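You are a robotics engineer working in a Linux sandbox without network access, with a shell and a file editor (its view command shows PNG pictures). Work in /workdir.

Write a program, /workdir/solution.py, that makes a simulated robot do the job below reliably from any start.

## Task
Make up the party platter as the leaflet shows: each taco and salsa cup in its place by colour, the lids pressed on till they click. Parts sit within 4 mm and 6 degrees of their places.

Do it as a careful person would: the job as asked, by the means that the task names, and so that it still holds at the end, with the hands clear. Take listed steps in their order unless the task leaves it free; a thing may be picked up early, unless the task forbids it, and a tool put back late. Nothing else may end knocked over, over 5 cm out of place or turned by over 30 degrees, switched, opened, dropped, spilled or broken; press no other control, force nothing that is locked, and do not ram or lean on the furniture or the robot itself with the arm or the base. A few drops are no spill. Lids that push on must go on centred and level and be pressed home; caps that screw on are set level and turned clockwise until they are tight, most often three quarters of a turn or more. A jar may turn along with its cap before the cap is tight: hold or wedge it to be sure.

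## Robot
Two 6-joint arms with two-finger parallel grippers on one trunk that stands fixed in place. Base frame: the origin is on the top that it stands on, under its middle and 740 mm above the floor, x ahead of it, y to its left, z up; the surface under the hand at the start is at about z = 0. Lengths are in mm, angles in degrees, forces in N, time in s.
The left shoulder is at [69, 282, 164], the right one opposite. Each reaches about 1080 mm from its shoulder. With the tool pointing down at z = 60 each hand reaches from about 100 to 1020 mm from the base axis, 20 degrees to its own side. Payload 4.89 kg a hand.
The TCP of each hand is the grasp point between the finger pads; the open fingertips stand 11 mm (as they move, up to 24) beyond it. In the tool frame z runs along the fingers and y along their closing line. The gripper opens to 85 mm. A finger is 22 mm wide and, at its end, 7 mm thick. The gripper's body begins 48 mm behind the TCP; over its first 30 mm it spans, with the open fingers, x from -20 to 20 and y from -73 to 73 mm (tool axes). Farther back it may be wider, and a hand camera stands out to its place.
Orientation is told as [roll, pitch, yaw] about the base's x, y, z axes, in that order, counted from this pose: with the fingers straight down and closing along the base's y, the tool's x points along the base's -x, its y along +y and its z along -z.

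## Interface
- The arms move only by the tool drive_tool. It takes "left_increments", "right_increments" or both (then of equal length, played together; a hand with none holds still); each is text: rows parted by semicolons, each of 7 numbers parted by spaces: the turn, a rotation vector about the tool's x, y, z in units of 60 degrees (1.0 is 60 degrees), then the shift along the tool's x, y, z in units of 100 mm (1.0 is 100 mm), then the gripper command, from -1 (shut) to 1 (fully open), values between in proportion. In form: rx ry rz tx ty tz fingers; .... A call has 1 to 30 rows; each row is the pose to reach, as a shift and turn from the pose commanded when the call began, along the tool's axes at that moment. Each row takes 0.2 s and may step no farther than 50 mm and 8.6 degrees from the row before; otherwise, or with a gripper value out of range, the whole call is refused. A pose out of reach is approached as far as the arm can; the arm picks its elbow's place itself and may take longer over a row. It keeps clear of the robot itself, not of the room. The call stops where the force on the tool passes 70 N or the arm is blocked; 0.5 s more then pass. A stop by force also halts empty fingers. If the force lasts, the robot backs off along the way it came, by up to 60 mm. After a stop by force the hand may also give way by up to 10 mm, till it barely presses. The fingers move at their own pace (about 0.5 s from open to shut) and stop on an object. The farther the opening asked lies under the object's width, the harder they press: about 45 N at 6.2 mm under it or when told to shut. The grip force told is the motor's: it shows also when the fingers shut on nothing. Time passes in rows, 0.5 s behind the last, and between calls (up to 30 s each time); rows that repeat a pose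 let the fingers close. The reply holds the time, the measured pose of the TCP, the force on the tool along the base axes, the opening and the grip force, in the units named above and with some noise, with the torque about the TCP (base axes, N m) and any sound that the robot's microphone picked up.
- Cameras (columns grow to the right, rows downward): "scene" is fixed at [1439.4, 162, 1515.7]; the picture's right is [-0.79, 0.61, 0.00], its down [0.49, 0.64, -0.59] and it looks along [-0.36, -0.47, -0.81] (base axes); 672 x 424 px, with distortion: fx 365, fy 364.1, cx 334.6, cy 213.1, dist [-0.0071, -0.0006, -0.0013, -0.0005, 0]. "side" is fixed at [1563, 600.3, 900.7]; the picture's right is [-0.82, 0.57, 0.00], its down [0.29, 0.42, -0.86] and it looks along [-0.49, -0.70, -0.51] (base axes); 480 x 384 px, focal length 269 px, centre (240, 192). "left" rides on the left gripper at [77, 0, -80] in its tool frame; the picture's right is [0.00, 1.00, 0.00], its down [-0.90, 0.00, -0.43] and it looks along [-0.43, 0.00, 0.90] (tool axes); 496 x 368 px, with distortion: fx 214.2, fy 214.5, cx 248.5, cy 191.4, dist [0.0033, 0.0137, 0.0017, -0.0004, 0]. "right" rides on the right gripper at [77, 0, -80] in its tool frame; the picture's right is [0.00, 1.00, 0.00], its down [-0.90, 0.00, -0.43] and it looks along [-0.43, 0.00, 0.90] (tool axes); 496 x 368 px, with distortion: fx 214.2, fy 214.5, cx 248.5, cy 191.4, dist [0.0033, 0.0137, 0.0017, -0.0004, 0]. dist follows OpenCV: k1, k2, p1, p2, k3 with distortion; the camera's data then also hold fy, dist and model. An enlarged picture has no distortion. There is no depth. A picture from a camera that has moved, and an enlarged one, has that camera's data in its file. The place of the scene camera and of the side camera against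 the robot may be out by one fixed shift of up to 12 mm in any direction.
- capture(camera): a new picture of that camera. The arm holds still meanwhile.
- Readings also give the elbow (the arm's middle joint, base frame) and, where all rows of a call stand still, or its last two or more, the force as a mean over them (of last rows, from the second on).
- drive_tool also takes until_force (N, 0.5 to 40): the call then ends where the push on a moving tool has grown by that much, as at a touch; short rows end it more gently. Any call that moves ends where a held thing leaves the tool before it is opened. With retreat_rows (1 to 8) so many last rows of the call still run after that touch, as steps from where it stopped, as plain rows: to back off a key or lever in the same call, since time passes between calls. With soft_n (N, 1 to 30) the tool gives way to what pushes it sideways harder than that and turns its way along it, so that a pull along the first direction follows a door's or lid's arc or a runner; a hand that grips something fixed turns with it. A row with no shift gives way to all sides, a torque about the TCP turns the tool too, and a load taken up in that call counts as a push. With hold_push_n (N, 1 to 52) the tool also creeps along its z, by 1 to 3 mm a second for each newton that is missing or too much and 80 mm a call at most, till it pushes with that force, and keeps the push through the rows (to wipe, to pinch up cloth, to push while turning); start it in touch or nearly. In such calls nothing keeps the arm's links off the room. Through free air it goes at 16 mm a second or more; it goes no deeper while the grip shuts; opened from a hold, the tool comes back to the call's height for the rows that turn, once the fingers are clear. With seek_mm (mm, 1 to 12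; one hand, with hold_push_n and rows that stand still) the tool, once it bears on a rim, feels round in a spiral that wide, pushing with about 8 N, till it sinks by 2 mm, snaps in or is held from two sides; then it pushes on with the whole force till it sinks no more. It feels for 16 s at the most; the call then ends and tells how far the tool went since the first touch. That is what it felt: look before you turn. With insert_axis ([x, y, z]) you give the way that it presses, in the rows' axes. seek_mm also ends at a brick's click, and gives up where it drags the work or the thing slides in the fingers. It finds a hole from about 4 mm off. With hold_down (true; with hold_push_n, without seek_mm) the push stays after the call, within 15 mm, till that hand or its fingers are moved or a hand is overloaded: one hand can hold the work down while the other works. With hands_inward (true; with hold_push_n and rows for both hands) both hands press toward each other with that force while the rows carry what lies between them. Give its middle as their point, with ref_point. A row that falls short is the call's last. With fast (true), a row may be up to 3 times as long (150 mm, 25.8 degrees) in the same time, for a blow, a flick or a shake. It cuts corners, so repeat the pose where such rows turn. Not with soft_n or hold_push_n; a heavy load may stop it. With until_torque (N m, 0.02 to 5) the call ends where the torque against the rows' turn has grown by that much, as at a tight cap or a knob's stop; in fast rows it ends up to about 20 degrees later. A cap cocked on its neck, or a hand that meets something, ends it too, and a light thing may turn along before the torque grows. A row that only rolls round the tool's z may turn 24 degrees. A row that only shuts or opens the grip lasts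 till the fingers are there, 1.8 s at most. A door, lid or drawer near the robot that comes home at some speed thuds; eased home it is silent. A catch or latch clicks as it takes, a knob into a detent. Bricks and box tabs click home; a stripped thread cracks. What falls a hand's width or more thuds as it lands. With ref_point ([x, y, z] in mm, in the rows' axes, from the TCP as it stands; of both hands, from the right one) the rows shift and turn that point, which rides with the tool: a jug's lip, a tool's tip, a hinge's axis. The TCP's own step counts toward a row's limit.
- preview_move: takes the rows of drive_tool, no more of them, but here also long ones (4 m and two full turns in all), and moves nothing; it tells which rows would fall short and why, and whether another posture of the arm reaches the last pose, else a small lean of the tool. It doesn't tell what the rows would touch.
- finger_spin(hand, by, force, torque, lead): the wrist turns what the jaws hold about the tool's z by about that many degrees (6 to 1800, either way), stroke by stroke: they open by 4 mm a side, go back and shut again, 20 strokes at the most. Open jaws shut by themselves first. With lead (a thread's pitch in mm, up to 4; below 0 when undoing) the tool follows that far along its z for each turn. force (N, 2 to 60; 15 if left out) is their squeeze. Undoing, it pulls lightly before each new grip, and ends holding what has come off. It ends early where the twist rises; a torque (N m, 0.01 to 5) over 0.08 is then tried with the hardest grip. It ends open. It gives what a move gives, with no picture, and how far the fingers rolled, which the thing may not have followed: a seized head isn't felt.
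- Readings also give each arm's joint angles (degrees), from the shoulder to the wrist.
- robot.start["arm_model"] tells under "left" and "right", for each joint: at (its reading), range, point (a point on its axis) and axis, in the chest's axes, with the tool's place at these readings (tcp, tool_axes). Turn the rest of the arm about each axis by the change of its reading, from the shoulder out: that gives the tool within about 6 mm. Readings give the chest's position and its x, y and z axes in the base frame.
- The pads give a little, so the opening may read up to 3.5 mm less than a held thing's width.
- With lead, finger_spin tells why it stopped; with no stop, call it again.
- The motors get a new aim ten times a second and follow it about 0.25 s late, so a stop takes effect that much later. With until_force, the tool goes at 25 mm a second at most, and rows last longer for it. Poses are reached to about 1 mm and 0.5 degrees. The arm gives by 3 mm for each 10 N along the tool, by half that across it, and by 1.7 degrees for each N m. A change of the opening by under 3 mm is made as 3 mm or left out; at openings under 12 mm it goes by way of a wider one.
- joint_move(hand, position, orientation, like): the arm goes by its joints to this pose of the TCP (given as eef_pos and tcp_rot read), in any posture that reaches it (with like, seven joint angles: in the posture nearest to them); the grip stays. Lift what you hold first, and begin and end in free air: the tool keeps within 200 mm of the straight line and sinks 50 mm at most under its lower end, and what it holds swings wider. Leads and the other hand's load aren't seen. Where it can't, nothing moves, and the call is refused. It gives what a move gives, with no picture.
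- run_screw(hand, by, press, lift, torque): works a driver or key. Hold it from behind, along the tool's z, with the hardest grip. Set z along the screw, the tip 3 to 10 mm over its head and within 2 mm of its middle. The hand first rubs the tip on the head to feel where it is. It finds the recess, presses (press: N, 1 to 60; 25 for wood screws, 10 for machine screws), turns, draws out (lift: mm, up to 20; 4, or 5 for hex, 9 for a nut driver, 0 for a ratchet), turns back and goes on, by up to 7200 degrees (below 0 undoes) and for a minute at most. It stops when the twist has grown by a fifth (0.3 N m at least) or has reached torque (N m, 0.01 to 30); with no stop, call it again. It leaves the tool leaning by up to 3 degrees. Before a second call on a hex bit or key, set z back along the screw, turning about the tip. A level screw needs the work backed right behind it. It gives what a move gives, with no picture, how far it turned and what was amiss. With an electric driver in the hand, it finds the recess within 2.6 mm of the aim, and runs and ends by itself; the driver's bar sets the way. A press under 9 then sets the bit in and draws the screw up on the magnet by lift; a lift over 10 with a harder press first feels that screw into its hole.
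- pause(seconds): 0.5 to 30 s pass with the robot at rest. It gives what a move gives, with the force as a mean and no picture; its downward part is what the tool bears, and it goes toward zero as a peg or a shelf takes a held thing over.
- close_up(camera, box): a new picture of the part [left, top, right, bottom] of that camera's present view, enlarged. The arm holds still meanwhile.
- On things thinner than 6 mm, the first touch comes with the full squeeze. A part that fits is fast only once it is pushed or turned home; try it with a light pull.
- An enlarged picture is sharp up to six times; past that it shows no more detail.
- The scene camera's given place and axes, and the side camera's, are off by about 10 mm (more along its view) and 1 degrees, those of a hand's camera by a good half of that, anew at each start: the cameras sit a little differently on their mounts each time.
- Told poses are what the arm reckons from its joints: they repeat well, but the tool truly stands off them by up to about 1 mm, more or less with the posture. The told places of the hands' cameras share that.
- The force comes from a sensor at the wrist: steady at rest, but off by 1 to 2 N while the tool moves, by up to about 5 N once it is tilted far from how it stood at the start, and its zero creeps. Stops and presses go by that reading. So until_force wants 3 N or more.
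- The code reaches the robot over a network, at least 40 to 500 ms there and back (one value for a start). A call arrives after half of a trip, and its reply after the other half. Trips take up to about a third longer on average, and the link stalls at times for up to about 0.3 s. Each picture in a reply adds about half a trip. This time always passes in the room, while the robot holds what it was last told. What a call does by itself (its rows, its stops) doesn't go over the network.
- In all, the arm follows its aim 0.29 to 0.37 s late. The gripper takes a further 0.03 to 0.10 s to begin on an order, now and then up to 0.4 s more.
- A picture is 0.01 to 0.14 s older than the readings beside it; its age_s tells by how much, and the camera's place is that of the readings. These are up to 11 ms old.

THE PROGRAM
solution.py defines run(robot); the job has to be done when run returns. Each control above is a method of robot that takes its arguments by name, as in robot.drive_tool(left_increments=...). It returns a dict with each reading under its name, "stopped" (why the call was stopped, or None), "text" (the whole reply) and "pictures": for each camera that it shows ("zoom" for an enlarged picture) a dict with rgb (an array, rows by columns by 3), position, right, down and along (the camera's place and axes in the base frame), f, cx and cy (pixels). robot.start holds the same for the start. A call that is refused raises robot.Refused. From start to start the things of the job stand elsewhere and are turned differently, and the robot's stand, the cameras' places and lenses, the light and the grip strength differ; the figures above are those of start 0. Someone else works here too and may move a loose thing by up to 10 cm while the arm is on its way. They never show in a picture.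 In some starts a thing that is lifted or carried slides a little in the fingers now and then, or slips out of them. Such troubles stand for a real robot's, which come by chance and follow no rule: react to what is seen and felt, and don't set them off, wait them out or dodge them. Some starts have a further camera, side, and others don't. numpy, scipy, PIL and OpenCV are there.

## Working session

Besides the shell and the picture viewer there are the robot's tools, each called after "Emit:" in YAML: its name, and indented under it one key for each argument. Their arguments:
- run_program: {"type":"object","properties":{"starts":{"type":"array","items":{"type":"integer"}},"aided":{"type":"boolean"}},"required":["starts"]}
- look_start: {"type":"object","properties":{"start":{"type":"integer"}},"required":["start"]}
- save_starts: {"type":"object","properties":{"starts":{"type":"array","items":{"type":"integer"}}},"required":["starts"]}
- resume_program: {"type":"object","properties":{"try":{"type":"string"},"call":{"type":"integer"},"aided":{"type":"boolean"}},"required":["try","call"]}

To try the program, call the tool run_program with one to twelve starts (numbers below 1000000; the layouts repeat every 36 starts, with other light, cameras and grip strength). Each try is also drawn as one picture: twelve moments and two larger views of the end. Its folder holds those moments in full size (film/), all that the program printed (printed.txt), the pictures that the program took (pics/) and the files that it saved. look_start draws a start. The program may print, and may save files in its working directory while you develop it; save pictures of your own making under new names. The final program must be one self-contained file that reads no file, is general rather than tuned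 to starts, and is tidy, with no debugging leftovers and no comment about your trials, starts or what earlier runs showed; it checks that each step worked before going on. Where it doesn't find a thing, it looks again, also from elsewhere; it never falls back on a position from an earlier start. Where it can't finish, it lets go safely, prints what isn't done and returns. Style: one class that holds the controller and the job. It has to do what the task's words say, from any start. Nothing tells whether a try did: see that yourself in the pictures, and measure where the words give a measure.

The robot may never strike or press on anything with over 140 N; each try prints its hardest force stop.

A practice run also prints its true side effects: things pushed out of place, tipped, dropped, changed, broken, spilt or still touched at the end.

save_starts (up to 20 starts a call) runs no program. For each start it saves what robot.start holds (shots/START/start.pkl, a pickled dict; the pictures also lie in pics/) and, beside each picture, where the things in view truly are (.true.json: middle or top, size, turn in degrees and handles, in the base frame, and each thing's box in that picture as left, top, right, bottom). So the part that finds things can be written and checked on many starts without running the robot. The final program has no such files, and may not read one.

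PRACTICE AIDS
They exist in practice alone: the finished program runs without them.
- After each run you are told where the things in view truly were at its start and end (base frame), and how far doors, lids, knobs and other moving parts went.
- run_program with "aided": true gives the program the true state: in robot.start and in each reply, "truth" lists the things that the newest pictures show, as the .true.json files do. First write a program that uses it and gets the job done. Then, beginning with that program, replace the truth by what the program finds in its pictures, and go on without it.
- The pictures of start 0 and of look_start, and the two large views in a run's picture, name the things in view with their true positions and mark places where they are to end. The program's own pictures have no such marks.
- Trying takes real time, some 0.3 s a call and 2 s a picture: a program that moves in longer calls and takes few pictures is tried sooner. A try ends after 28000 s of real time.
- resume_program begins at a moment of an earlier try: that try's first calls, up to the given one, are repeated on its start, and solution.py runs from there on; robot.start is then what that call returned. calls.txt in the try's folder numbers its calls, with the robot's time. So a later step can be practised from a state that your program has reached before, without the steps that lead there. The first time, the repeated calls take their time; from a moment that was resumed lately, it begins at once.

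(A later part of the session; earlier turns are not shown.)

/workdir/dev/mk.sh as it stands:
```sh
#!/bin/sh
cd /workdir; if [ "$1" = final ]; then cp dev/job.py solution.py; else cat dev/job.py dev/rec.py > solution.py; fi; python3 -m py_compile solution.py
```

```bash
cd /workdir && sh dev/mk.sh final && cmp solution.py dev/job.py && wc -l solution.py && python3 dev/unused.py; cat solution.py
```

```text
1146 solution.py
unused global run
unused function __init__
attributes never read ['floor', 'top']
long []
"""Makes up the party platter: six tacos, three salsa cups and their lids.

Both hand cameras are calibrated on the platter, whose labels tell the colour of each place. Parts are
found by fitting their outlines to the pictures. The right hand places everything; a part that it can't
take from straight above is first set down where it can.

Lengths are in mm and angles in degrees. A part's pose is that of the middle of its foot.
"""
from itertools import product
from types import SimpleNamespace

import cv2
import numpy as np
from scipy.optimize import linear_sum_assignment
from scipy.spatial.transform import Rotation

UP = np.array([0.0, 0.0, 1.0])
DOWN = np.diag([-1.0, 1.0, -1.0])


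def turn(yaw=0.0, pitch=0.0, roll=0.0):
    return Rotation.from_euler("xyz", [roll, pitch, yaw], degrees=True).as_matrix()


def spin(vector):
    return cv2.Rodrigues(np.radians(np.asarray(vector, float)))[0]


def heading(rot):
    return np.degrees(np.arctan2(rot[1, 0], rot[0, 0]))


def tilt(rot):
    return np.degrees(np.arccos(np.clip(rot[2, 2], -1, 1)))


def wrap(angle):
    return (angle + 180) % 360 - 180


def unit(vectors):
    return vectors / (np.linalg.norm(vectors, axis=-1, keepdims=True) + 1e-9)


def apart(one, other):
    return np.linalg.norm((one - other)[..., :2], axis=-1)


def circle(radius, z, count=48):
    angle = np.linspace(0, 2 * np.pi, count, endpoint=False)
    return np.c_[radius * np.cos(angle), radius * np.sin(angle), np.full(count, z)]


def thing(kind, colour, pos, rot=np.eye(3)):
    return SimpleNamespace(kind=kind, colour=colour, pos=pos, rot=rot, support=0.0, views=[], place=None)


def moved(part, **changes):
    return SimpleNamespace(**{**vars(part), **changes})


def fallen(part):
    return part.kind in FALLEN and tilt(part.rot) > 50


def form_of(part):
    return (FALLEN if fallen(part) else KINDS)[part.kind]


def has_colour(tint, colour):
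    """Whether tints (red and blue against green) are of a colour."""
    red, blue = tint[..., 0], tint[..., 1]
    if colour == "lettuce":
        return (red < -0.08) & (blue < -0.42) & (blue < 1.6 * red)
    if colour not in HUES:
        return np.hypot(red, blue) < 0.3
    off = abs(wrap(np.degrees(np.arctan2(blue, red)) - HUES[colour]))
    return (off < 32) & (np.hypot(red, blue) > (0.1 if colour == "purple" else 0.25))


def spot(frame, points):
    """Points given in the frame of a thing, in the base frame."""
    return frame.pos + np.asarray(points, float) @ frame.rot.T


def block(x, y, half_x, half_y, top, floor=-np.inf, radius=0):
    """An obstacle with rounded corners; floor is the height at which a part rests on or in it."""
    return SimpleNamespace(middle=(x, y), half=(half_x, half_y), top=top, floor=floor, radius=radius)


def attitude(rot):
    """The tool's roll about its own axis, followed by its leans about the base's x and y."""
    return Rotation.from_matrix(rot @ DOWN).as_euler("zxy", degrees=True)


def way(start, end, count):
    """Tool poses in even steps, such that the wrist moves straight and never rolls through 180 degrees."""
    first, last = attitude(start[1]), attitude(end[1])
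    count = max(count, 1, int(np.ceil(np.abs(last - first).sum() / 7.5)))
    shares = np.arange(1, count + 1)[:, None] / count
    rots = Rotation.from_euler("zxy", first + shares * (last - first), degrees=True).as_matrix() @ DOWN
    return list(zip(start[0] + shares * (end[0] - start[0]), rots))


def fingertip(opening):
    """How far the fingertips stand beyond the TCP."""
    return np.sqrt(57.15 ** 2 - (opening / 2 - 5) ** 2) - 32.6


def hand_points(opening, tip):
    """Points on the outside of the fingers, the gripper and the camera, in the tool frame."""
    gap = opening / 2
    profile = ((11, gap, tip), (11, gap + 7, tip), (12, gap + 12, tip - 20), (20, gap + 30, tip - 45),
               (20, 73, -48), (38, 38, -78), (45, 45, -150))
    body = [(share * x, side * y, z) for x, y, z in profile for share in (-1, -0.5, 0, 0.5, 1) for side in (-1, 1)]
    return np.array(body + [(x, y, z) for x, z in ((60, -62), (97, -72)) for y in (-22, 0, 22)])


def platter_edges():
    """Points on the edges of the platter's labels, rings and rim, and their normals towards the darker side."""
    points, normals = [], []

    def rectangle(x, y, z, half_x, half_y, along, across, sign):
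        for side in (-1, 1):
            points.extend([x + side * half_x, y + share * half_y, z] for share in along)
            points.extend([x + share * half_x, y + side * half_y, z] for share in across)
            normals.extend([[side * sign, 0, 0]] * len(along) + [[0, side * sign, 0]] * len(across))

    for y in SLOT_YS:
        rectangle(21, y, TRAY_Z, 9, 26, np.linspace(-0.8, 0.8, 7), (-0.5, 0, 0.5), 1)
    for y in RING_YS:
        rectangle(102, y, TRAY_Z, 6.5, 25, np.linspace(-0.8, 0.8, 7), (-0.5, 0, 0.5), 1)
        for radius, sign in ((27.7, 1), (23.7, -1)):
            points.extend(circle(radius, 32, 24) + [RING_X, y, 0])
            normals.extend(sign * circle(1, 0, 24))
    rectangle(0, 0, RIM_Z, 115, 190, np.linspace(-0.95, 0.95, 28), np.linspace(-0.95, 0.95, 20), -1)
    return np.array(points), np.array(normals, float)


def taco_rim():
    """The rim of a shell, which is a disc folded along x."""
    angle = np.radians(np.linspace(0, 180, 49))
    arc = 65.3 * np.sin(angle)
    bend = np.minimum(arc / 9.5, 1.35)
    half_width = 9.7 * np.sin(bend) + (arc - 9.5 * bend) * 0.218
    z = 9.7 * (1 - np.cos(bend)) + (arc - 9.5 * bend) * 0.95
    return np.concatenate([np.c_[65.8 * np.cos(angle), side * half_width, z] for side in (-1, 1)])


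# The platter and the station round it, from the platter's middle; heights are from the table.
BOARD_Z, TRAY_Z, RIM_Z = 12.0, 18.4, 23.7
SLOT_X, SLOT_YS, SLOT_Z = -43.0, (-150, -90, -30, 30, 90, 150), 21.0
RING_X, RING_YS, RING_Z = 64.0, (-100, 0, 100), 19.0
LID_Z = 48.0
SLOT_LABELS = [[(x, y + step, TRAY_Z) for x in (27, 28) for step in range(-20, 21, 4)] for y in SLOT_YS]
RING_LABELS = [[(x, y + end, TRAY_Z) for x in range(98, 107) for end in (-22, 22)] for y in RING_YS]
PLATTER_POINTS, PLATTER_NORMALS = platter_edges()
PLATTER_BLOCKS = ([block(0, 0, 115, 190, TRAY_Z, TRAY_Z), block(SLOT_X, 0, 50, 182, 61.5, SLOT_Z)]
                  + [block(side * 113, 0, 2, 190, RIM_Z) for side in (-1, 1)]
                  + [block(0, side * 188, 115, 2, RIM_Z) for side in (-1, 1)]
                  + [block(RING_X, y, 0, 0, 32, RING_Z, 28) for y in RING_YS])
STATION_BLOCKS = ([block(-60, 0, 270, 390, BOARD_Z, BOARD_Z)]
                  + [block(-25, side * 305, 92, 50, 55.5, 14) for side in (-1, 1)]
                  + [block(-138 - 15.3 * step, 0, 8, 210, 38.5 + 26.5 * step) for step in range(10)])
LEAFLET_TOP = [(-283.5, y, 277) for y in range(-210, 211, 10)]
RAIL_SLOTS = [(x, side * 305, 14) for x in (-85, -25, 35) for side in (-1, 1)]
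BOARD_SPOTS = [(x, y, BOARD_Z) for x in (155, 172) for y in range(-300, 301, 20)]

# Tool poses over the station as x, y, z, yaw and pitch.
CALIBRATION_POSES = [(0, 0, 210, 0, 0), (60, -60, 150, -90, 0), (60, 0, 170, 0, 25), (60, 40, 150, 90, 0),
                     (40, 0, 170, 160, 0)]
SURVEY_POSES = {"left": [(130, 330, 240, 0, 0), (30, 490, 240, 0, 0)],
                "right": [(-25, 280, 220, 90, 0), (100, 130, 240, 0, 0), (100, -60, 240, 155, 0),
                          (-50, -290, 220, 90, 0), (-60, -320, 240, 0, 0), (100, -250, 240, 0, -8)]}
# The same over a part.
SECOND_LOOKS = [(0, 0, 170, 60, 0), (0, 0, 170, -60, 0), (-30, 0, 200, 0, 0)]
# The same in the base frame.
PLATTER_LOOKOUTS = [(540, -100, 300, 0, 0), (540, -300, 300, 0, 0), (540, 60, 300, 0, 0), (480, -100, 260, 45, 0)]
LEFT_CALIBRATION_POSES = [(600, 130, 170, -90, 0), (560, 120, 190, -90, -15), (600, 110, 200, 0, 10),
                          (620, 130, 170, -150, 0)]
PARKING_POSES = {"left": (560, 480, 260, 0, 0), "right": (540, -280, 240, 0, 0)}

# For each kind of part:
#   contours: its shapes, each with the tone that is bright inside it and its number of samples
#   body, block: the room that it takes up when carried and when standing
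#   tilt, foot, level: its tilt and the height of its foot at rest, and the least tilt that counts as leaning
#   opening, width, squeeze, spare: the fingers' opening before, in and for the grip, and the room to leave under them
#   bearing, bite, low: where along its height the pads bear, how deep, and how far above that they are clear of it
#   yaws, rolls, leans: the turns that the tool may have against it
DICE = np.r_[circle(3.25, 0, 12), circle(2.4, 2.2, 8), circle(2.4, -2.2, 8)]
TOMATOES = [(-30, -0.1, 49.8), (-10, -2.5, 52.4), (10, 5.8, 53.6), (30.4, -3.4, 48)]
KINDS = {
    "taco": SimpleNamespace(
        colours=("yellow", "purple", "red"), least_points=130,
        contours=[(taco_rim(), None, 120)] + [(DICE + middle, "tomato", 12) for middle in TOMATOES],
        body=np.array([(x, y, 0) for x in range(-66, 67, 12) for y in (-14, 14)]),
        block=block(0, 0, 50, 4, 62, radius=17), tilt=0, foot=0, level=5,
        opening=52, width=40, squeeze=35, spare=1.4, bearing=52, bite=8, low=28,
        yaws=(0, 180), rolls=(-14, 0, 14), leans=(-15, 0, 15)),
    "cup": SimpleNamespace(
        colours=("red", "green", "white"), least_points=100,
        contours=[(circle(23.3, 27.3), None, 64), (circle(26.4, 32.5), "rim", 64)],
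        body=np.r_[circle(19, 0, 12), circle(26.4, 33, 12)],
        block=block(0, 0, 0, 0, 33, LID_Z - RING_Z, 26.5), tilt=0, foot=0, level=10,
        opening=66, width=52, squeeze=47, spare=1.4, bearing=31, bite=9, low=28,
        yaws=range(0, 360, 15), rolls=(0,), leans=range(-90, 91, 15)),
    "lid": SimpleNamespace(
        colours=(None,), least_points=78,
        contours=[(circle(28.6, 4.6), "clear", 48), (circle(28.8, 10.5), "clear", 48)],
        body=circle(29, 0, 12), block=block(0, 0, 0, 0, 12, radius=29), tilt=0, foot=0, level=10,
        opening=70, width=58, squeeze=54, spare=1.4, bearing=6, bite=4.5, low=28,
        yaws=range(0, 360, 15), rolls=(0,), leans=(-15, 0, 15)),
}
# The same for parts that have fallen over about their x. Such a taco is gripped from its fold to its rim.
FALLEN = {
    "taco": moved(KINDS["taco"], least_points=110, contours=KINDS["taco"].contours[:1],
                  block=block(0, -28, 48, 10, 33, radius=20), tilt=79, foot=8.7,
                  opening=67, width=57, squeeze=53, spare=-1.2, bearing=28.5, bite=12, low=45,
                  rolls=(-91, -79, -73, -67, 67, 73, 79, 91)),
    "cup": moved(KINDS["cup"], contours=[(np.r_[circle(19, 0), circle(25.4, 32.5)], "clear", 120)],
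                 tilt=77, foot=18.5),
}
PERCH_Z = 52  # height of the foot of a taco that has landed on top of a rail or the holder
SLIDING_TILT = 44  # at which a taco that is laid on the edge of a slot slides into it and stands up

# Tones: the weights of red, green and blue, whether they apply to logarithms, and the contrast of a fair edge.
TONES = {"light": (None, False, 0.1), "clear": ((0.5, 0, 0.5), False, 0.015), "rim": ((0.3, 0, 0.7), False, 0.04),
         "yellow": ((0.5, 0, -0.5), False, 0.04), "purple": ((0.5, -1, 0.5), True, 0.025),
         "red": ((1, -1, 0), False, 0.06), "green": ((0, 1, -1), True, 0.06),
         "white": ((0.4, 0.2, 0.4), False, 0.04), "tomato": ((1, -1.3, 0.3), False, 0.06)}
HUES = {"red": -12, "yellow": -76, "green": -108, "purple": 57}

UPPER_ARM = (220, 275, 320, 370), (47, 52, 59, 79)  # distances from the shoulder, and its radius there
CELL = 1.5  # grid of a picture that is laid flat to look for parts
CREDIBLE, CERTAIN = 0.4, 0.55  # shares of an outline that pictures bear out
HOVER = 85  # height over a grip at which the hand first stops to look
ATTEMPTS = 10  # moves for one place


class Setback(Exception):
    """A step that didn't work."""


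class PlatterJob:
    def __init__(self, robot):
        self.robot = robot
        self.poses, self.widths, self.openings, self.lenses = {}, {}, {}, {}
        self.clicked = False
        self.note(robot.start)
        for hand in ("left", "right"):
            picture, (pos, rot) = robot.start["pictures"][hand], self.poses[hand]
            self.lenses[hand] = (picture["position"] - pos) @ rot
            self.openings[hand] = 85
        self.mounts = {hand: np.zeros(6) for hand in self.poses}
        self.casts = {hand: np.zeros(3, np.float32) for hand in self.poses}
        self.working = "left"  # the hand that has to be parked before the other one moves
        self.platter = self.station = self.load = self.release = None
        self.parts, self.places = [], []
        self.surveys = 0

    # Moving

    def note(self, reading):
        self.reading = reading
        self.clicked |= "snap" in str(reading.get("heard"))
        for hand in ("left", "right"):
            roll, pitch, yaw = reading[hand + "_tcp_rot"]
            self.poses[hand] = np.array(reading[hand + "_eef_pos"], float), turn(yaw, pitch, roll) @ DOWN
            self.widths[hand] = reading[hand + "_grip_width"]

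    def drive(self, hand, stops, step=20.0, **options):
        """Moves a hand through some poses, sideways at twice the step; tells whether it stopped at a touch."""
        rows = [self.poses[hand]]
        for stop in stops:
            rows += way(rows[-1], stop, int(np.ceil(np.linalg.norm((stop[0] - rows[-1][0]) * [0.5, 0.5, 1]) / step)))
        for first in range(1, len(rows), 30):
            base, axes = self.poses[hand]
            text = ";".join(" ".join(f"{value:.5f}" for value in (
                *Rotation.from_matrix(axes.T @ rot).as_rotvec(degrees=True) / 60, *(pos - base) @ axes / 100,
                self.openings[hand] / 42.5 - 1)) for pos, rot in rows[first:first + 30])
            try:
                self.note(self.robot.drive_tool(**{hand + "_increments": text}, **options))
            except self.robot.Refused as refusal:
                raise Setback(refusal) from refusal
            stopped = self.reading["stopped"]
            parted = "left the tool" in str(stopped)
            if self.load and (parted or not self.gripping(hand)):
                raise Setback("it slipped out of the fingers")
            if parted:  # from something that the fingers only bore on
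                return self.drive(hand, stops[-1:], step, **options)
            if stopped and "until_force" not in options:
                raise Setback(stopped)
            if stopped:
                return True
        return False

    def lift(self, hand, by, step=20.0, **options):
        pos, rot = self.poses[hand]
        return self.drive(hand, [(pos + by * UP, rot)], step, **options)

    def line_up(self, hand, pos, rot, step=20.0):
        """Moves sideways till it is over a pose, then straight down to it."""
        self.drive(hand, [(np.r_[pos[:2], self.poses[hand][0][2]], rot), (pos, rot)], step)

    def gripping(self, hand):
< truncated lines 312-848 >
...      if part.kind != "taco" and part.colour not in HUES:
            others = others + [place for place in self.places if place.kind == "cup"]
        return (local[0] < -125 and abs(local[1]) < 215) or any(apart(part.pos, other.pos) < 30 for other in others)

    def locate(self, view, part):
        """Brings a part's pose up to date from a close view, also if it has been moved; False if it doesn't show."""
        twins = [other for other in self.others(part) if other.kind == part.kind]
        for upset in (False, True):
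            near = None if upset else self.match(view, part, 12)
            finds = filter(None, [near, *self.matches(view, part, upset, self.others(part), 140)])
            find = max(finds, key=lambda find: find.support + 0.15 * (find is near), default=None)
            if find:
                find = self.refine(part.views[-1:] * bool(apart(find.pos, part.pos) < 6) + [view], find)
            if find and find.support >= CREDIBLE and all(apart(find.pos, twin.pos) > 20 for twin in twins):
                part.pos, part.rot, part.support, part.views = find.pos, find.rot, find.support, find.views
                return True
        return False

    def find_again(self, hand, part):
        """Looks for a part round its last pose, from where a hand is and then from other sides."""
        if self.locate(self.look(hand), part):
            return True
        frame = moved(self.station, pos=part.pos * [1, 1, 0])
        return any(self.locate(view, part) for pose in SECOND_LOOKS for view in self.looks(hand, frame, [pose]))

    def survey(self):
        """Looks over the station with both hands, each time from other sides, and lists the loose parts."""
        swing = (0, -45, 45, -90)[self.surveys % 4]
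        self.surveys += 1
        views, finds = [], []
        for hand, poses in SURVEY_POSES.items():
            views += self.looks(hand, self.station, np.add(poses, (0, 0, 0, swing, 0)))
        self.parts = [part for part in self.parts if part.place or self.taken(part, [])]
        for upset, least in ((False, CERTAIN), (True, CREDIBLE)):
            wanted = [thing(kind, colour, BOARD_Z * UP) for kind in KINDS for colour in sorted(set(self.missing(kind)))]
            for like, view in product(wanted, views):
                known = self.parts + [find for find in finds if find.support > CERTAIN]
                finds += [self.refine([other for other in views if other is not view] + [view], match)
                          for match in self.matches(view, like, upset, known)]
            for find in sorted(finds, key=lambda find: -find.support):
                if find.support > least and find.colour in self.missing(find.kind) and not self.taken(find, self.parts):
                    self.parts.append(find)

    def missing(self, kind):
        """The colours of the parts of a kind whose whereabouts aren't known."""
        colours = [place.colour for place in self.places if place.kind == kind]
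        for part in self.parts:
            if part.kind == kind:
                colours.remove(part.colour)
        return colours

    # Handling parts

    def pick_up(self, part):
        """Comes down on a part, looking at it all the way, and grips it; returns the grip's plan."""
        plan, stage = self.plan_grip(part), "high"
        for _ in range(12):
            hand, form, touched = plan.hand, form_of(part), False
            if stage == "high":
                self.openings[hand] = form.opening
                self.travel(hand, (plan.pos + HOVER * UP, plan.rot))
            elif stage == "low":
                self.line_up(hand, plan.pos + form.low * UP, plan.rot)
            else:
                self.drive(hand, [(plan.pos + form.low * UP, plan.rot)])
                touched = self.drive(hand, [(plan.pos, plan.rot)], 5, until_force=4)
            seen = self.locate(self.look(hand), part)
            if not seen and stage == "high":
                raise Setback("it isn't where it was seen")
            before, plan = plan, self.plan_grip(part, plan)
            same = seen and plan.hand == hand and form_of(part) is form and np.trace(plan.rot.T @ before.rot) > 2.97
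            shift = apart(plan.pos, before.pos)
            if stage == "down" and same and shift < 3.5 and self.poses[hand][0][2] < plan.pos[2] + 3.5:
                if touched:
                    self.lift(hand, 1.5)
                break
            stage = {"high": "low", "low": "down", "down": "high"}[stage] if same and shift < 15 else "high"
        else:
            raise Setback("the fingers didn't get round it")
        self.release = form.opening
        self.set_fingers(hand, form.squeeze)
        if not self.gripping(hand) or abs(self.widths[hand] - form.width) > 5:
            raise Setback("the fingers didn't close on it")
        (pos, rot), held = self.poses[hand], plan.rot.T @ part.rot
        bearing = (spot(part, form.bearing * UP) - pos) @ rot * [1, 0, 1]
        part.grip = SimpleNamespace(pos=bearing - form.bearing * held[:, 2], rot=held)
        part.plan, part.views, self.load = plan, [], part
        return plan

    def follow_load(self, hand):
        pos, rot = self.poses[hand]
        self.load.pos, self.load.rot = pos + rot @ self.load.grip.pos, rot @ self.load.grip.rot

    def check_grip(self, view):
        """Measures how far the load has slid in the fingers."""
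        part, (pos, rot) = self.load, self.poses[view.hand]
        self.follow_load(view.hand)
        seen = self.fit([view], part, [1.2, 1.2, 2, 2, 2, 0.5], (3, 2, 1.5, 1))
        if seen.support > CREDIBLE:
            part.grip.pos = (seen.pos - pos) @ rot

    def set_down(self, hand, pos, rot, height):
        """Lowers the load to pos, by touch from a height over it; tells whether nothing held it up."""
        end = self.pose_for(self.load, pos, rot)
        if apart(self.poses[hand][0], end) > 8:
            self.travel(hand, (end + height * UP, rot))
        else:
            self.line_up(hand, end + height * UP, rot, 15)
        self.drive(hand, [(end - 3 * UP, rot)], 2.5, until_force=3)
        return self.poses[hand][0][2] < end[2] + 7

    def put_in(self, place):
        """Sets the right hand's load in its place, after a look at how it is held and at the platter."""
        # A clear lid is looked at in front of the platter, where the plain board shows through it.
        offset = {"taco": (0, 0, 62), "cup": (0, 0, 22), "lid": (62, 0, 12)}[place.kind]
        measured = False
        for _ in range(3):
            rot = self.platter.rot @ DOWN
            self.travel("right", (self.pose_for(self.load, place.pos + self.platter.rot @ offset, rot), rot))
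            view = self.look("right")
            self.check_grip(view)
            if not measured and not self.platter_stays(view):
                self.follow_platter()
                measured = True
            elif self.set_down("right", place.pos, rot, 16):
                return
        raise Setback("it doesn't go down into its place")

    def put_aside(self, hand, goal):
        """Sets the load down on a free spot near a goal; where something holds it up, on another."""
        tried = []
        for _ in range(4):
            pos, rot = self.plan_rest(self.load, goal, tried)
            if self.set_down(hand, pos, rot, 60):
                return
            tried.append(pos)

    def let_go(self, hand):
        """Opens the fingers, if they are shut on a part or were, and draws them off it along their length."""
        if self.load:
            self.follow_load(hand)
            part, self.load = self.load, None
            part.pos = np.r_[part.pos[:2], self.rest_height(part)]
        opening, self.release = self.release, None
        if opening:
            self.set_fingers(hand, opening)
        pos, rot = self.poses[hand]
        back = pos - 30 * rot[:, 2]
        self.drive(hand, [(back, rot), (back + np.clip(150 - back[2], 0, 55) * UP, rot)])

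    def recover(self, hand):
        """Ends a move that went wrong: what the hand still holds is set down on a free spot."""
        try:
            if self.load and self.gripping(hand):
                self.put_aside(hand, self.poses[hand][0])
        except Setback as setback:
            print("Setting it down:", setback)
        self.let_go(hand)

    def bring(self, part, place):
        """Moves a part to its place or, if the grip is awkward, to where the right hand can take it well.

        Tells whether the part is seen afterwards; one that isn't has to be searched for.
        """
        try:
            plan = self.pick_up(part)
            if plan.hand == "right" and plan.direct:
                self.put_in(place)
            else:
                self.put_aside(plan.hand, place.pos)
            self.let_go(plan.hand)
        except Setback as setback:
            print(f"Moving the {self.name(place)}: {setback}")
            self.recover(self.working)
        seen = self.find_again(self.working, part)
        self.parts = self.others(part) + [part] * seen
        return seen

    def press(self, lid, place):
        """Presses a lid that lies on its cup, harder step by step, till it clicks."""
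        rot, top = self.platter.rot @ DOWN, place.pos + (12 + fingertip(20)) * UP
        self.openings["right"] = 20
        self.travel("right", (top + 50 * UP, rot))
        self.set_fingers("right", 20)
        self.drive("right", [(top + 12 * UP, rot)])
        touched = self.drive("right", [(top - 6 * UP, rot)], 1.5, until_force=4)
        level = touched and self.poses["right"][0][2] < top[2] + 2.2
        for _ in range(10 * level):
            if self.clicked or self.reading["right_ft_force"][2] > 50:
                break
            pos, facing = self.poses["right"]
            self.drive("right", [(pos - 3 * UP, facing)] * 3, 1.5, until_force=40)
        lid.place, self.parts = place if self.clicked else None, self.others(lid) + [lid] * touched
        self.lift("right", 80)

    # The job

    @staticmethod
    def name(place):
        return f"{place.colour} {place.kind}" if place.colour else place.kind

    def seated(self, part, place, tolerance):
        """Whether a part is in its place as far as is known; whether a lid lies level there is left to the touch."""
        off, above = apart(part.pos, place.pos), abs(part.pos[2] - place.pos[2])
        if part.kind == "lid":
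            return off < 5 and above < 10
        turned = abs(wrap(2 * (heading(part.rot) - heading(self.platter.rot)))) / 2 if part.kind == "taco" else 0
        return off < tolerance + 0.7 * (part.kind == "cup") and above < 5 and max(turned, tilt(part.rot)) < 5

    def content(self, place):
        return next((part for part in self.parts if part.place is place), None)

    def fill(self, place):
        """Works on a place till the right part is seen in it or, for a lid, has clicked."""
        self.clicked, last_survey = False, self.surveys + 4
        for attempt in range(ATTEMPTS):
            if attempt in (3, 6) or place.colour in self.missing(place.kind) and self.surveys < last_survey:
                self.survey()
            while not self.loose(place) and self.surveys < last_survey:
                self.survey()
            if not self.loose(place):
                return
            part = min(self.loose(place), key=lambda part: apart(part.pos, place.pos))
            seen = self.bring(part, place)
            seated = self.seated(part, place, min(2.2 + 0.4 * attempt, 3.3))
            if place.kind == "lid" and seated and not self.clicked:
                self.press(part, place)
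            if self.clicked if place.kind == "lid" else seen and seated:
                part.place, self.parts = place, self.others(part) + [part]
                return

    def loose(self, place):
        return [part for part in self.parts if self.name(part) == self.name(place) and not part.place]

    def covered(self, part):
        return any(other.kind == "lid" and apart(other.pos, part.pos) < 30 for other in self.parts)

    def strays(self, kind):
        """Looks over the platter; returns the placed parts of a kind that neither of two views shows in place."""
        placed = [part for part in self.parts if part.kind == kind and part.place and not self.covered(part)]
        strays = []
        for y in RING_YS:
            doubtful = [part for part in placed if abs(part.place.offset[1] - y) <= 50]
            for pose in ((25, y, 160, 0, 0), (45, y, 150, 25, 0)):
                for view in self.looks("right", self.platter, [pose] if doubtful else []):
                    if not self.platter_stays(view):
                        self.follow_platter()
                    doubtful = [part for part in doubtful
                                if not (self.locate(view, part) and self.seated(part, part.place, 3.3))]
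            strays += doubtful
        return strays

    def arrange(self, kind):
        """Fills the places for a kind of part in their order, then checks them all and puts right what is amiss."""
        for _ in range(3):
            for place in self.places:
                if place.kind == kind and not self.content(place):
                    self.fill(place)
            strays = self.strays(kind)
            if not strays:
                return
            for part in strays:
                part.place = None

    def close_cups(self):
        """Presses a lid onto each open cup that is in its ring, where the cup has come to stand."""
        for ring, place in zip(self.places[-6:-3], self.places[-3:]):
            cup = self.content(ring)
            if cup and not self.content(place):
                place.pos = np.r_[cup.pos[:2], LID_Z]
                self.fill(place)

    def undone(self):
        return [self.name(place) for place in self.places if not self.content(place)] if self.places else ["everything"]

    def withdraw(self):
        """Sets down what is still held and parks the hand that was at work."""
        try:
            if self.load:
                self.recover(self.working)
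            self.park()
        except Setback as setback:
            print("Drawing back:", setback)

    def run(self):
        """Follows the leaflet's steps, twice if something is left; tacos can slide, so they are checked again last."""
        for _ in range(2):
            try:
                if not self.places:
                    self.set_up()
                self.arrange("taco")
                self.arrange("cup")
                self.close_cups()
                self.arrange("taco")
            except Exception as trouble:  # whatever it is, the hand still has to let go and draw back
                print("Interrupted:", repr(trouble))
            self.withdraw()
            if not self.undone():
                print("The platter is made up.")
                return
        print("Not done:", ", ".join(self.undone()))


def run(robot):
    PlatterJob(robot).run()
```

```bash
cd /workdir && sed -n 310,600p solution.py
```

```text
        self.openings[hand] = opening
        for _ in range(3):
            self.drive(hand, [self.poses[hand]] * 3)
            if abs(self.widths[hand] - opening) < 1.5 or self.gripping(hand):
                return

    def travel(self, hand, pose):
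        """Takes a hand and its load to a pose by way of a height that clears what lies between."""
        if hand != self.working:
            self.park()
            self.working = hand
        start, points, height = self.poses[hand], hand_points(self.widths[hand], fingertip(self.widths[hand])), 140
        if self.load:
            body = spot(self.load.grip, form_of(self.load).body)
            points, height = np.r_[points, body], 56 + body[:, 2].max()
        if self.platter:
            swept = np.concatenate([pos * [1, 1, 0] + points @ rot.T for pos, rot in [start] + way(start, pose, 40)])
            height = max(height, self.overlap(swept, 10, self.load) + 9)
        routes = [[(np.r_[pos[:2], max(pos[2], height + extra)], rot) for pos, rot in (start, pose)]
                  for extra in (0, 40, 80, 120)]
        route = min(routes, key=lambda ends: max(self.strain(hand, *step) for step in way(*ends, 10)))
        self.drive(hand, route + [pose])
        if np.linalg.norm(self.poses[hand][0] - pose[0]) > 2:
            self.drive(hand, [pose])
        if np.linalg.norm(self.poses[hand][0] - pose[0]) > 6:
            raise Setback("the arm fell short")

    def park(self):
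        self.travel(self.working, self.tool_pose(None, *PARKING_POSES[self.working]))

    @staticmethod
    def tool_pose(frame, x, y, z, yaw, pitch):
        pos, rot = np.array([x, y, z], float), turn(yaw, pitch) @ DOWN
        return (spot(frame, pos), frame.rot @ rot) if frame else (pos, rot)

    # Room to move

    def others(self, part):
        return [other for other in self.parts if other is not part]

    def skyline(self, points, margin, parts, level="top"):
        """The height of the tallest thing within margin of each point, of the fixtures and some parts."""
        height = np.zeros(points.shape[:-1])
        blocks = [(self.station, item) for item in STATION_BLOCKS] + [(self.platter, item) for item in PLATTER_BLOCKS]
        for frame, item in blocks + [(part, form_of(part).block) for part in parts]:
            local = ((points - frame.pos) @ turn(heading(frame.rot)))[..., :2]
            gap = np.linalg.norm(np.maximum(np.abs(local - item.middle) - item.half, 0), axis=-1)
            height = np.maximum(height, np.where(gap <= item.radius + margin, frame.pos[2] + getattr(item, level), 0))
        return height

    def overlap(self, points, margin, skip):
        """How far a set of points must rise to be above everything within margin of them."""
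        return (self.skyline(points, margin, self.others(skip)) - points[..., 2]).max(-1)

    def rest_height(self, part):
        """The height of what a part would rest on where it is."""
        return self.skyline(part.pos, 0, self.parts if part.kind == "lid" else [], "floor")

    def strain(self, hand, pos, rot):
        """A cost for a tool pose: infinite out of range, high where the arm nears itself or the leaflet."""
        side = 1 if hand == "left" else -1
        base = np.array([60, 420 * side, 164])
        wrist = pos - 242 * rot[:, 2] - base
        swing = np.arctan2(wrist[1], wrist[0]) + side * np.arcsin(133.7 / max(np.hypot(*wrist[:2]), 134))
        ahead, across = turn(np.degrees(swing)).T[:2]
        link = unit(np.cross(rot[:, 2], across))
        bend = wrist - 100 * link
        out, up = bend @ ahead, bend[2]
        span = np.hypot(out, up)
        if not 155 < span < 800 or out < 60 or up < 0 or side * np.degrees(swing) < (-22 if hand == "left" else -60):
            return np.inf
        roll = attitude(rot)[0]
        if link @ -rot[:, 0] < np.cos(np.radians(173)) or max(abs(roll), abs(roll - np.degrees(swing))) > 177:
            return np.inf
        if not self.station:
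            return 0
        slope = np.arctan2(up, out) + np.arccos((425 ** 2 + span ** 2 - 392 ** 2) / (2 * 425 * span))
        edge, upper_arm = spot(self.station, LEAFLET_TOP) - base, np.cos(slope) * ahead + np.sin(slope) * UP
        gaps = np.linalg.norm([np.cross(edge + side * 138 * across, upper_arm), edge - bend], axis=-1)
        room = min((gaps[0] - np.interp(edge @ upper_arm, *UPPER_ARM)).min(), gaps[1].min() - 47)
        return np.interp(room, (2, 7, 15), (200, 32, 0), left=np.inf) + 6 * max(82 - out, 0)

    def crowding(self, poses, part):
        """For tool poses at a part: how far each must rise to clear what is there, and a cost for being near it."""
        form = form_of(part)
        points = hand_points(form.opening, fingertip(form.width))
        points = np.stack([pos + points @ rot.T for pos, rot in poses])
        rise, near = (np.maximum(self.overlap(points, margin, part) + form.spare, 0) for margin in (2.5, 8))
        return rise, 6 * rise + 40 * np.maximum(rise - 4, 0) + np.minimum(near, 12)

    def plan_grip(self, part, steady=None):
        """The best hand, tool pose and turns against the part; steady is a plan to keep to if it still serves."""
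        form, plans, choices = form_of(part), [], []
        for yaw, roll, lean in product(form.yaws, form.rolls, form.leans):
            rot = part.rot @ turn(yaw, 0, roll) @ turn(0, lean) @ DOWN
            slant = tilt(rot @ DOWN)
            if slant > 46 or abs(rot[2, 1]) > 0.55:
                continue
            pos = spot(part, form.bearing * UP) + (form.bite - fingertip(form.width)) * rot[:, 2]
            direct = slant < 4 and lean == roll == 0 and (part.kind != "taco" or yaw == 0)
            cost = 0.4 * abs(lean) + 2 * max(-25 - lean, 0) + 0.2 * slant + 40 * abs(rot[2, 1])
            cost += 25 * (not direct) + 0.04 * abs(heading(rot @ DOWN))
            cost += 2 * (abs(abs(roll) - form.tilt) + abs(lean)) * (part.kind == "taco")
            plans.append(SimpleNamespace(pos=pos, rot=rot, roll=roll, lean=lean, direct=direct, cost=cost))
        if not plans:
            raise Setback("it lies so that it can't be gripped")
        for plan, rise, cost in zip(plans, *self.crowding([(plan.pos, plan.rot) for plan in plans], part)):
            for hand in ("right", "left"):
                strain = max(self.strain(hand, plan.pos + lift * UP, plan.rot) for lift in (rise, HOVER))
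                kept = steady and steady.hand == hand and np.trace(steady.rot.T @ plan.rot) > 2.993
                choices.append(moved(plan, hand=hand, pos=plan.pos + rise * UP,
                                     cost=plan.cost + cost + strain + 45 * (hand == "left") - 12 * bool(kept)))
        best = min(choices, key=lambda plan: plan.cost)
        if best.cost > 400:
            raise Setback("neither hand can get at it")
        return best

    def plan_rest(self, part, goal, tried):
        """A spot near a goal, away from those tried, where the right hand can take a part; the tool's turn there."""
        form, plan, taco, choices = form_of(part), part.plan, part.kind == "taco", []
        sliding = taco and fallen(part)
        roll, lean = plan.roll - np.sign(plan.roll) * SLIDING_TILT * sliding, np.clip(plan.lean, -25, 58)
        rots = [self.station.rot @ turn(yaw, 0, roll) @ turn(0, lean) @ DOWN
                for yaw in ((-90, 90) if taco else (-135, -90, -45, 45, 90, 135))]
        for pos in spot(self.station, RAIL_SLOTS if taco else BOARD_SPOTS):
            nearest = min([apart(pos, other.pos) for other in self.others(part)] + [110])
            blocked = nearest < 45 if taco else self.overlap(pos + form.body, 10, part) > 1
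            blocked = blocked or any(apart(pos, other) < 1.4 * form.width for other in tried)
            cost = 0.05 * apart(pos, goal) + (2 if sliding else 0.4) * (110 - nearest) + 400 * blocked
            cost += 3 * self.strain("right", pos + (KINDS[part.kind].bearing + 15) * UP, DOWN)
            feet = [pos + sliding * (5 * rot @ part.grip.rot[:, 2] + 20 * UP) for rot in rots]
            poses = [(self.pose_for(part, foot, rot), rot) for foot, rot in zip(feet, rots)]
            for foot, (at, rot), crowding in zip(feet, poses, self.crowding(poses, part)[1]):
                strain = max(self.strain(plan.hand, at + lift * UP, rot) for lift in (0, HOVER))
                twist = abs(attitude(rot)[0] - attitude(plan.rot)[0])
                choices.append((cost + crowding + strain + 0.02 * twist, foot, rot))
        return min(choices, key=lambda choice: choice[0])[1:]

    @staticmethod
    def pose_for(part, pos, rot):
        """Where the TCP is when a held part stands at pos with the tool turned by rot."""
        body = spot(part.grip, form_of(part).body) @ rot.T
        foot = rot @ part.grip.pos
        return pos - np.r_[foot[:2], foot[2] if tilt(rot @ part.grip.rot) < 10 else body[:, 2].min()]

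    # Pictures

    def look(self, hand):
        reply = self.robot.capture(camera=hand)
        self.clicked |= "snap" in str(reply.get("heard"))
        return self.make_view(hand, reply["pictures"][hand])

    def looks(self, hand, frame, poses):
        """Views from those of some poses that the hand can take."""
        views = []
        for pose in (self.tool_pose(frame, *pose) for pose in poses):
            if self.strain(hand, *pose) < 25:
                self.travel(hand, pose)
                views.append(self.look(hand))
        return views

    def make_view(self, hand, picture):
        """A picture with its camera's data and a mask of what the fingers leave clear."""
        rgb, rot = picture["rgb"].astype(np.float32), self.poses[hand][1]
        axes = np.stack([picture["right"], picture["down"], picture["along"]], 1)
        view = SimpleNamespace(
            hand=hand, rgb=rgb, log=np.log(rgb + 10) - self.casts[hand], tones={},
            position=np.array(picture["position"], float), axes=Rotation.from_matrix(axes).as_matrix(),
            focal=np.array([picture["f"], picture.get("fy", picture["f"])]),
            centre=np.array([picture["cx"], picture["cy"]]), dist=np.array(picture.get("dist", np.zeros(5)), float),
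            clear=np.zeros(rgb.shape[:2], np.uint8))
        self.poses[hand] = view.position - rot @ self.lenses[hand], rot
        view.clear[3:-3, 3:-3] = 1
        gap, tip = self.widths[hand] / 2, fingertip(self.widths[hand])
        profile = ((12, gap - 1.5, tip + 1.5), (12, gap + 9, tip + 1.5), (12, gap - 1.5, tip - 40),
                   (20, gap + 34, tip - 45), (20, 75, -50), (20, gap - 1.5, -50))
        for side in (-1, 1):
            corners = np.array([(end * x, side * y, z) for end in (-1, 1) for x, y, z in profile])
            pixels = self.project(view, self.poses[hand][0] + corners @ rot.T)
            cv2.fillConvexPoly(view.clear, cv2.convexHull(np.int32(pixels)), 0)
        return view

    def camera(self, view, nudge=0):
        """The camera's place and axes, corrected for how it sits on its mount."""
        mount = self.mounts[view.hand] + nudge
        return view.position + view.axes @ mount[:3], view.axes @ spin(mount[3:])

    def project(self, view, points, nudge=0):
        position, axes = self.camera(view, nudge)
        seen = (points - position) @ axes
        flat = seen[..., :2] / np.maximum(seen[..., 2:], 1)
        x, y = flat[..., 0], flat[..., 1]
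        k1, k2, p1, p2, k3 = view.dist
        r2 = np.minimum(x * x + y * y, 3)
        scale = 1 + r2 * (k1 + r2 * (k2 + r2 * k3))
        cross = np.clip(2 * x * y, -3, 3)
        bent = np.stack([x * scale + p1 * cross + p2 * (r2 + 2 * np.minimum(x * x, 3)),
                         y * scale + p2 * cross + p1 * (r2 + 2 * np.minimum(y * y, 3))], -1)
        return np.clip(view.centre + view.focal * bent, -5000, 5000)

    @staticmethod
    def scale(view, part):
        """Pixels to the millimetre where a part is."""
        return view.focal[0] / max((part.pos + 20 * UP - view.position) @ view.axes[:, 2], 60)

    @staticmethod
    def sample(image, pixels, how=cv2.INTER_LINEAR):
        grid = np.atleast_2d(pixels[..., 0]).astype(np.float32), np.atleast_2d(pixels[..., 1]).astype(np.float32)
        return cv2.remap(image, *grid, how).reshape(pixels.shape[:-1] + image.shape[2:])

    def in_clear(self, view, pixels):
        return self.sample(view.clear, pixels, cv2.INTER_NEAREST) > 0

    def flatten(self, view, image, z, cell, half=330):
        """An image laid on the level plane at height z, what is clear of it, and the plane's points."""
        position, axes = self.camera(view)
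        middle = position + axes[:, 2] * min((z - position[2]) / min(axes[2, 2], -0.3), 400)
        half = np.clip(1.5 * (position[2] - z), 80, half)
        steps = np.arange(-half, half, cell)
        grid = np.stack(np.meshgrid(middle[0] + steps, middle[1] + steps, [z], indexing="ij"), -1)[:, :, 0]
        pixels = self.project(view, grid)
        return self.sample(image, pixels), cv2.erode(np.uint8(self.in_clear(view, pixels)), np.ones((5, 5))), grid

    def tone(self, view, name):
        """A grey image in which the named kind of surface is bright."""
        if name not in view.tones:
            weights, logarithmic, _ = TONES[name]
            colours = view.log if logarithmic else view.rgb * np.exp(-self.casts[view.hand]) / 150
            image = colours @ np.float32(weights) if weights else view.rgb.max(2) / 150
            view.tones[name] = cv2.GaussianBlur(image, (0, 0), 0.7)
        return view.tones[name]

    def tint(self, view, pixels):
        """The middle tint (red and blue against green) at some pixels; None if they are hidden."""
        values = self.sample(view.log, pixels)[self.in_clear(view, pixels)]
        return np.median(values[:, ::2] - values[:, 1:2], 0) if len(values) >= min(len(pixels) / 2, 40) else None

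    # Fitting outlines to pictures

    def outlines(self, view, part):
        """For each contour of a part: its points, their pixels, their normals there and its tone."""
        if part.kind == "platter":
            points, normals = spot(part, PLATTER_POINTS), PLATTER_NORMALS @ part.rot.T
            keep = (((self.camera(view)[0] - points) * normals).sum(1) > 0) | (PLATTER_POINTS[:, 2] != RIM_Z)
            pixels = self.project(view, points)
            across = unit((self.project(view, points + np.cross(UP, normals)) - pixels)[:, ::-1] * [1, -1])
            across *= np.sign(((self.project(view, points + normals) - pixels) * across).sum(1))[:, None]
            yield PLATTER_POINTS[keep], pixels[keep], across[keep], "light"
            return
        for shape, tone, count in form_of(part).contours:
            pixels = self.project(view, spot(part, shape))
            hull = cv2.convexHull(np.float32(pixels), returnPoints=False)[:, 0]
            hull = np.r_[hull, hull[0]]
            length = np.r_[0, np.cumsum(np.linalg.norm(np.diff(pixels[hull], axis=0), axis=1))]
            marks = np.linspace(0, length[-1], count, endpoint=False)
            points = np.stack([np.interp(marks, length, shape[hull, axis]) for axis in range(3)], 1)
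            pixels = self.project(view, spot(part, points))
            along = np.roll(pixels, -1, 0) - np.roll(pixels, 1, 0)
            yield points, pixels, unit(along[:, ::-1] * [1, -1]), tone or part.colour

    def edges(self, view, part, reach):
        """A part's points in view, the edge found beside each one, its normal, its strength and its distance."""
        found = []
        reach = max(1.5, reach * self.scale(view, part))
        for points, pixels, normals, tone in self.outlines(view, part):
            steps = np.arange(-reach - 0.75, reach + 0.76, 0.25)
            line, along = pixels[:, None] + steps[:, None] * normals[:, None], normals[:, None, ::-1] * [1, -1]
            left, centre, right = self.sample(self.tone(view, tone), np.concatenate([line - along, line, line + along]),
                                              cv2.INTER_CUBIC).reshape(3, *line.shape[:2])
            values = (left + centre + right) / 3
            drop, steps = values[:, :-4] - values[:, 4:], steps[3:-3]
            straight = np.exp(-((left - right)[:, 3:-3] / (0.9 * np.abs(drop[:, 1:-1]) + 1e-6)) ** 2)
            if tone == "clear":
                drop = np.maximum(drop, -0.5 * drop)
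            before, middle, after = drop[:, :-2], drop[:, 1:-1], drop[:, 2:]
            peak = (middle > before) & (middle >= after) & (middle > 0)
            strength = peak * straight * np.abs(middle) / (np.abs(middle) + TONES[tone][2])
            best = (strength * np.exp(-0.5 * (steps / reach) ** 2)).argmax(1)
            pick = np.arange(len(best)), best
            bend = np.minimum(before[pick] + after[pick] - 2 * middle[pick], -1e-6)
            offset = steps[best] + np.clip((before[pick] - after[pick]) / bend, -1, 1) / 8
            keep, edge = self.in_clear(view, pixels), pixels + offset[:, None] * normals
            found.append([item[keep] for item in (points, edge, normals, strength[pick], offset)])
        return [np.concatenate(items) for items in zip(*found)]

    def support(self, view, part):
        """The share of a part's outline that a view bears out, marked down for outlines that chance edges fit well."""
        *_, strength, offset = self.edges(view, part, 2)
        borne = np.minimum(1.8 * strength, 1) * np.exp(-(offset / max(1, 0.7 * self.scale(view, part))) ** 2)
        share = borne.sum() / max(len(offset), 150 if part.kind == "platter" else form_of(part).least_points)
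        return share - 0.07 * (part.colour == "white") - 0.1 * fallen(part)
```

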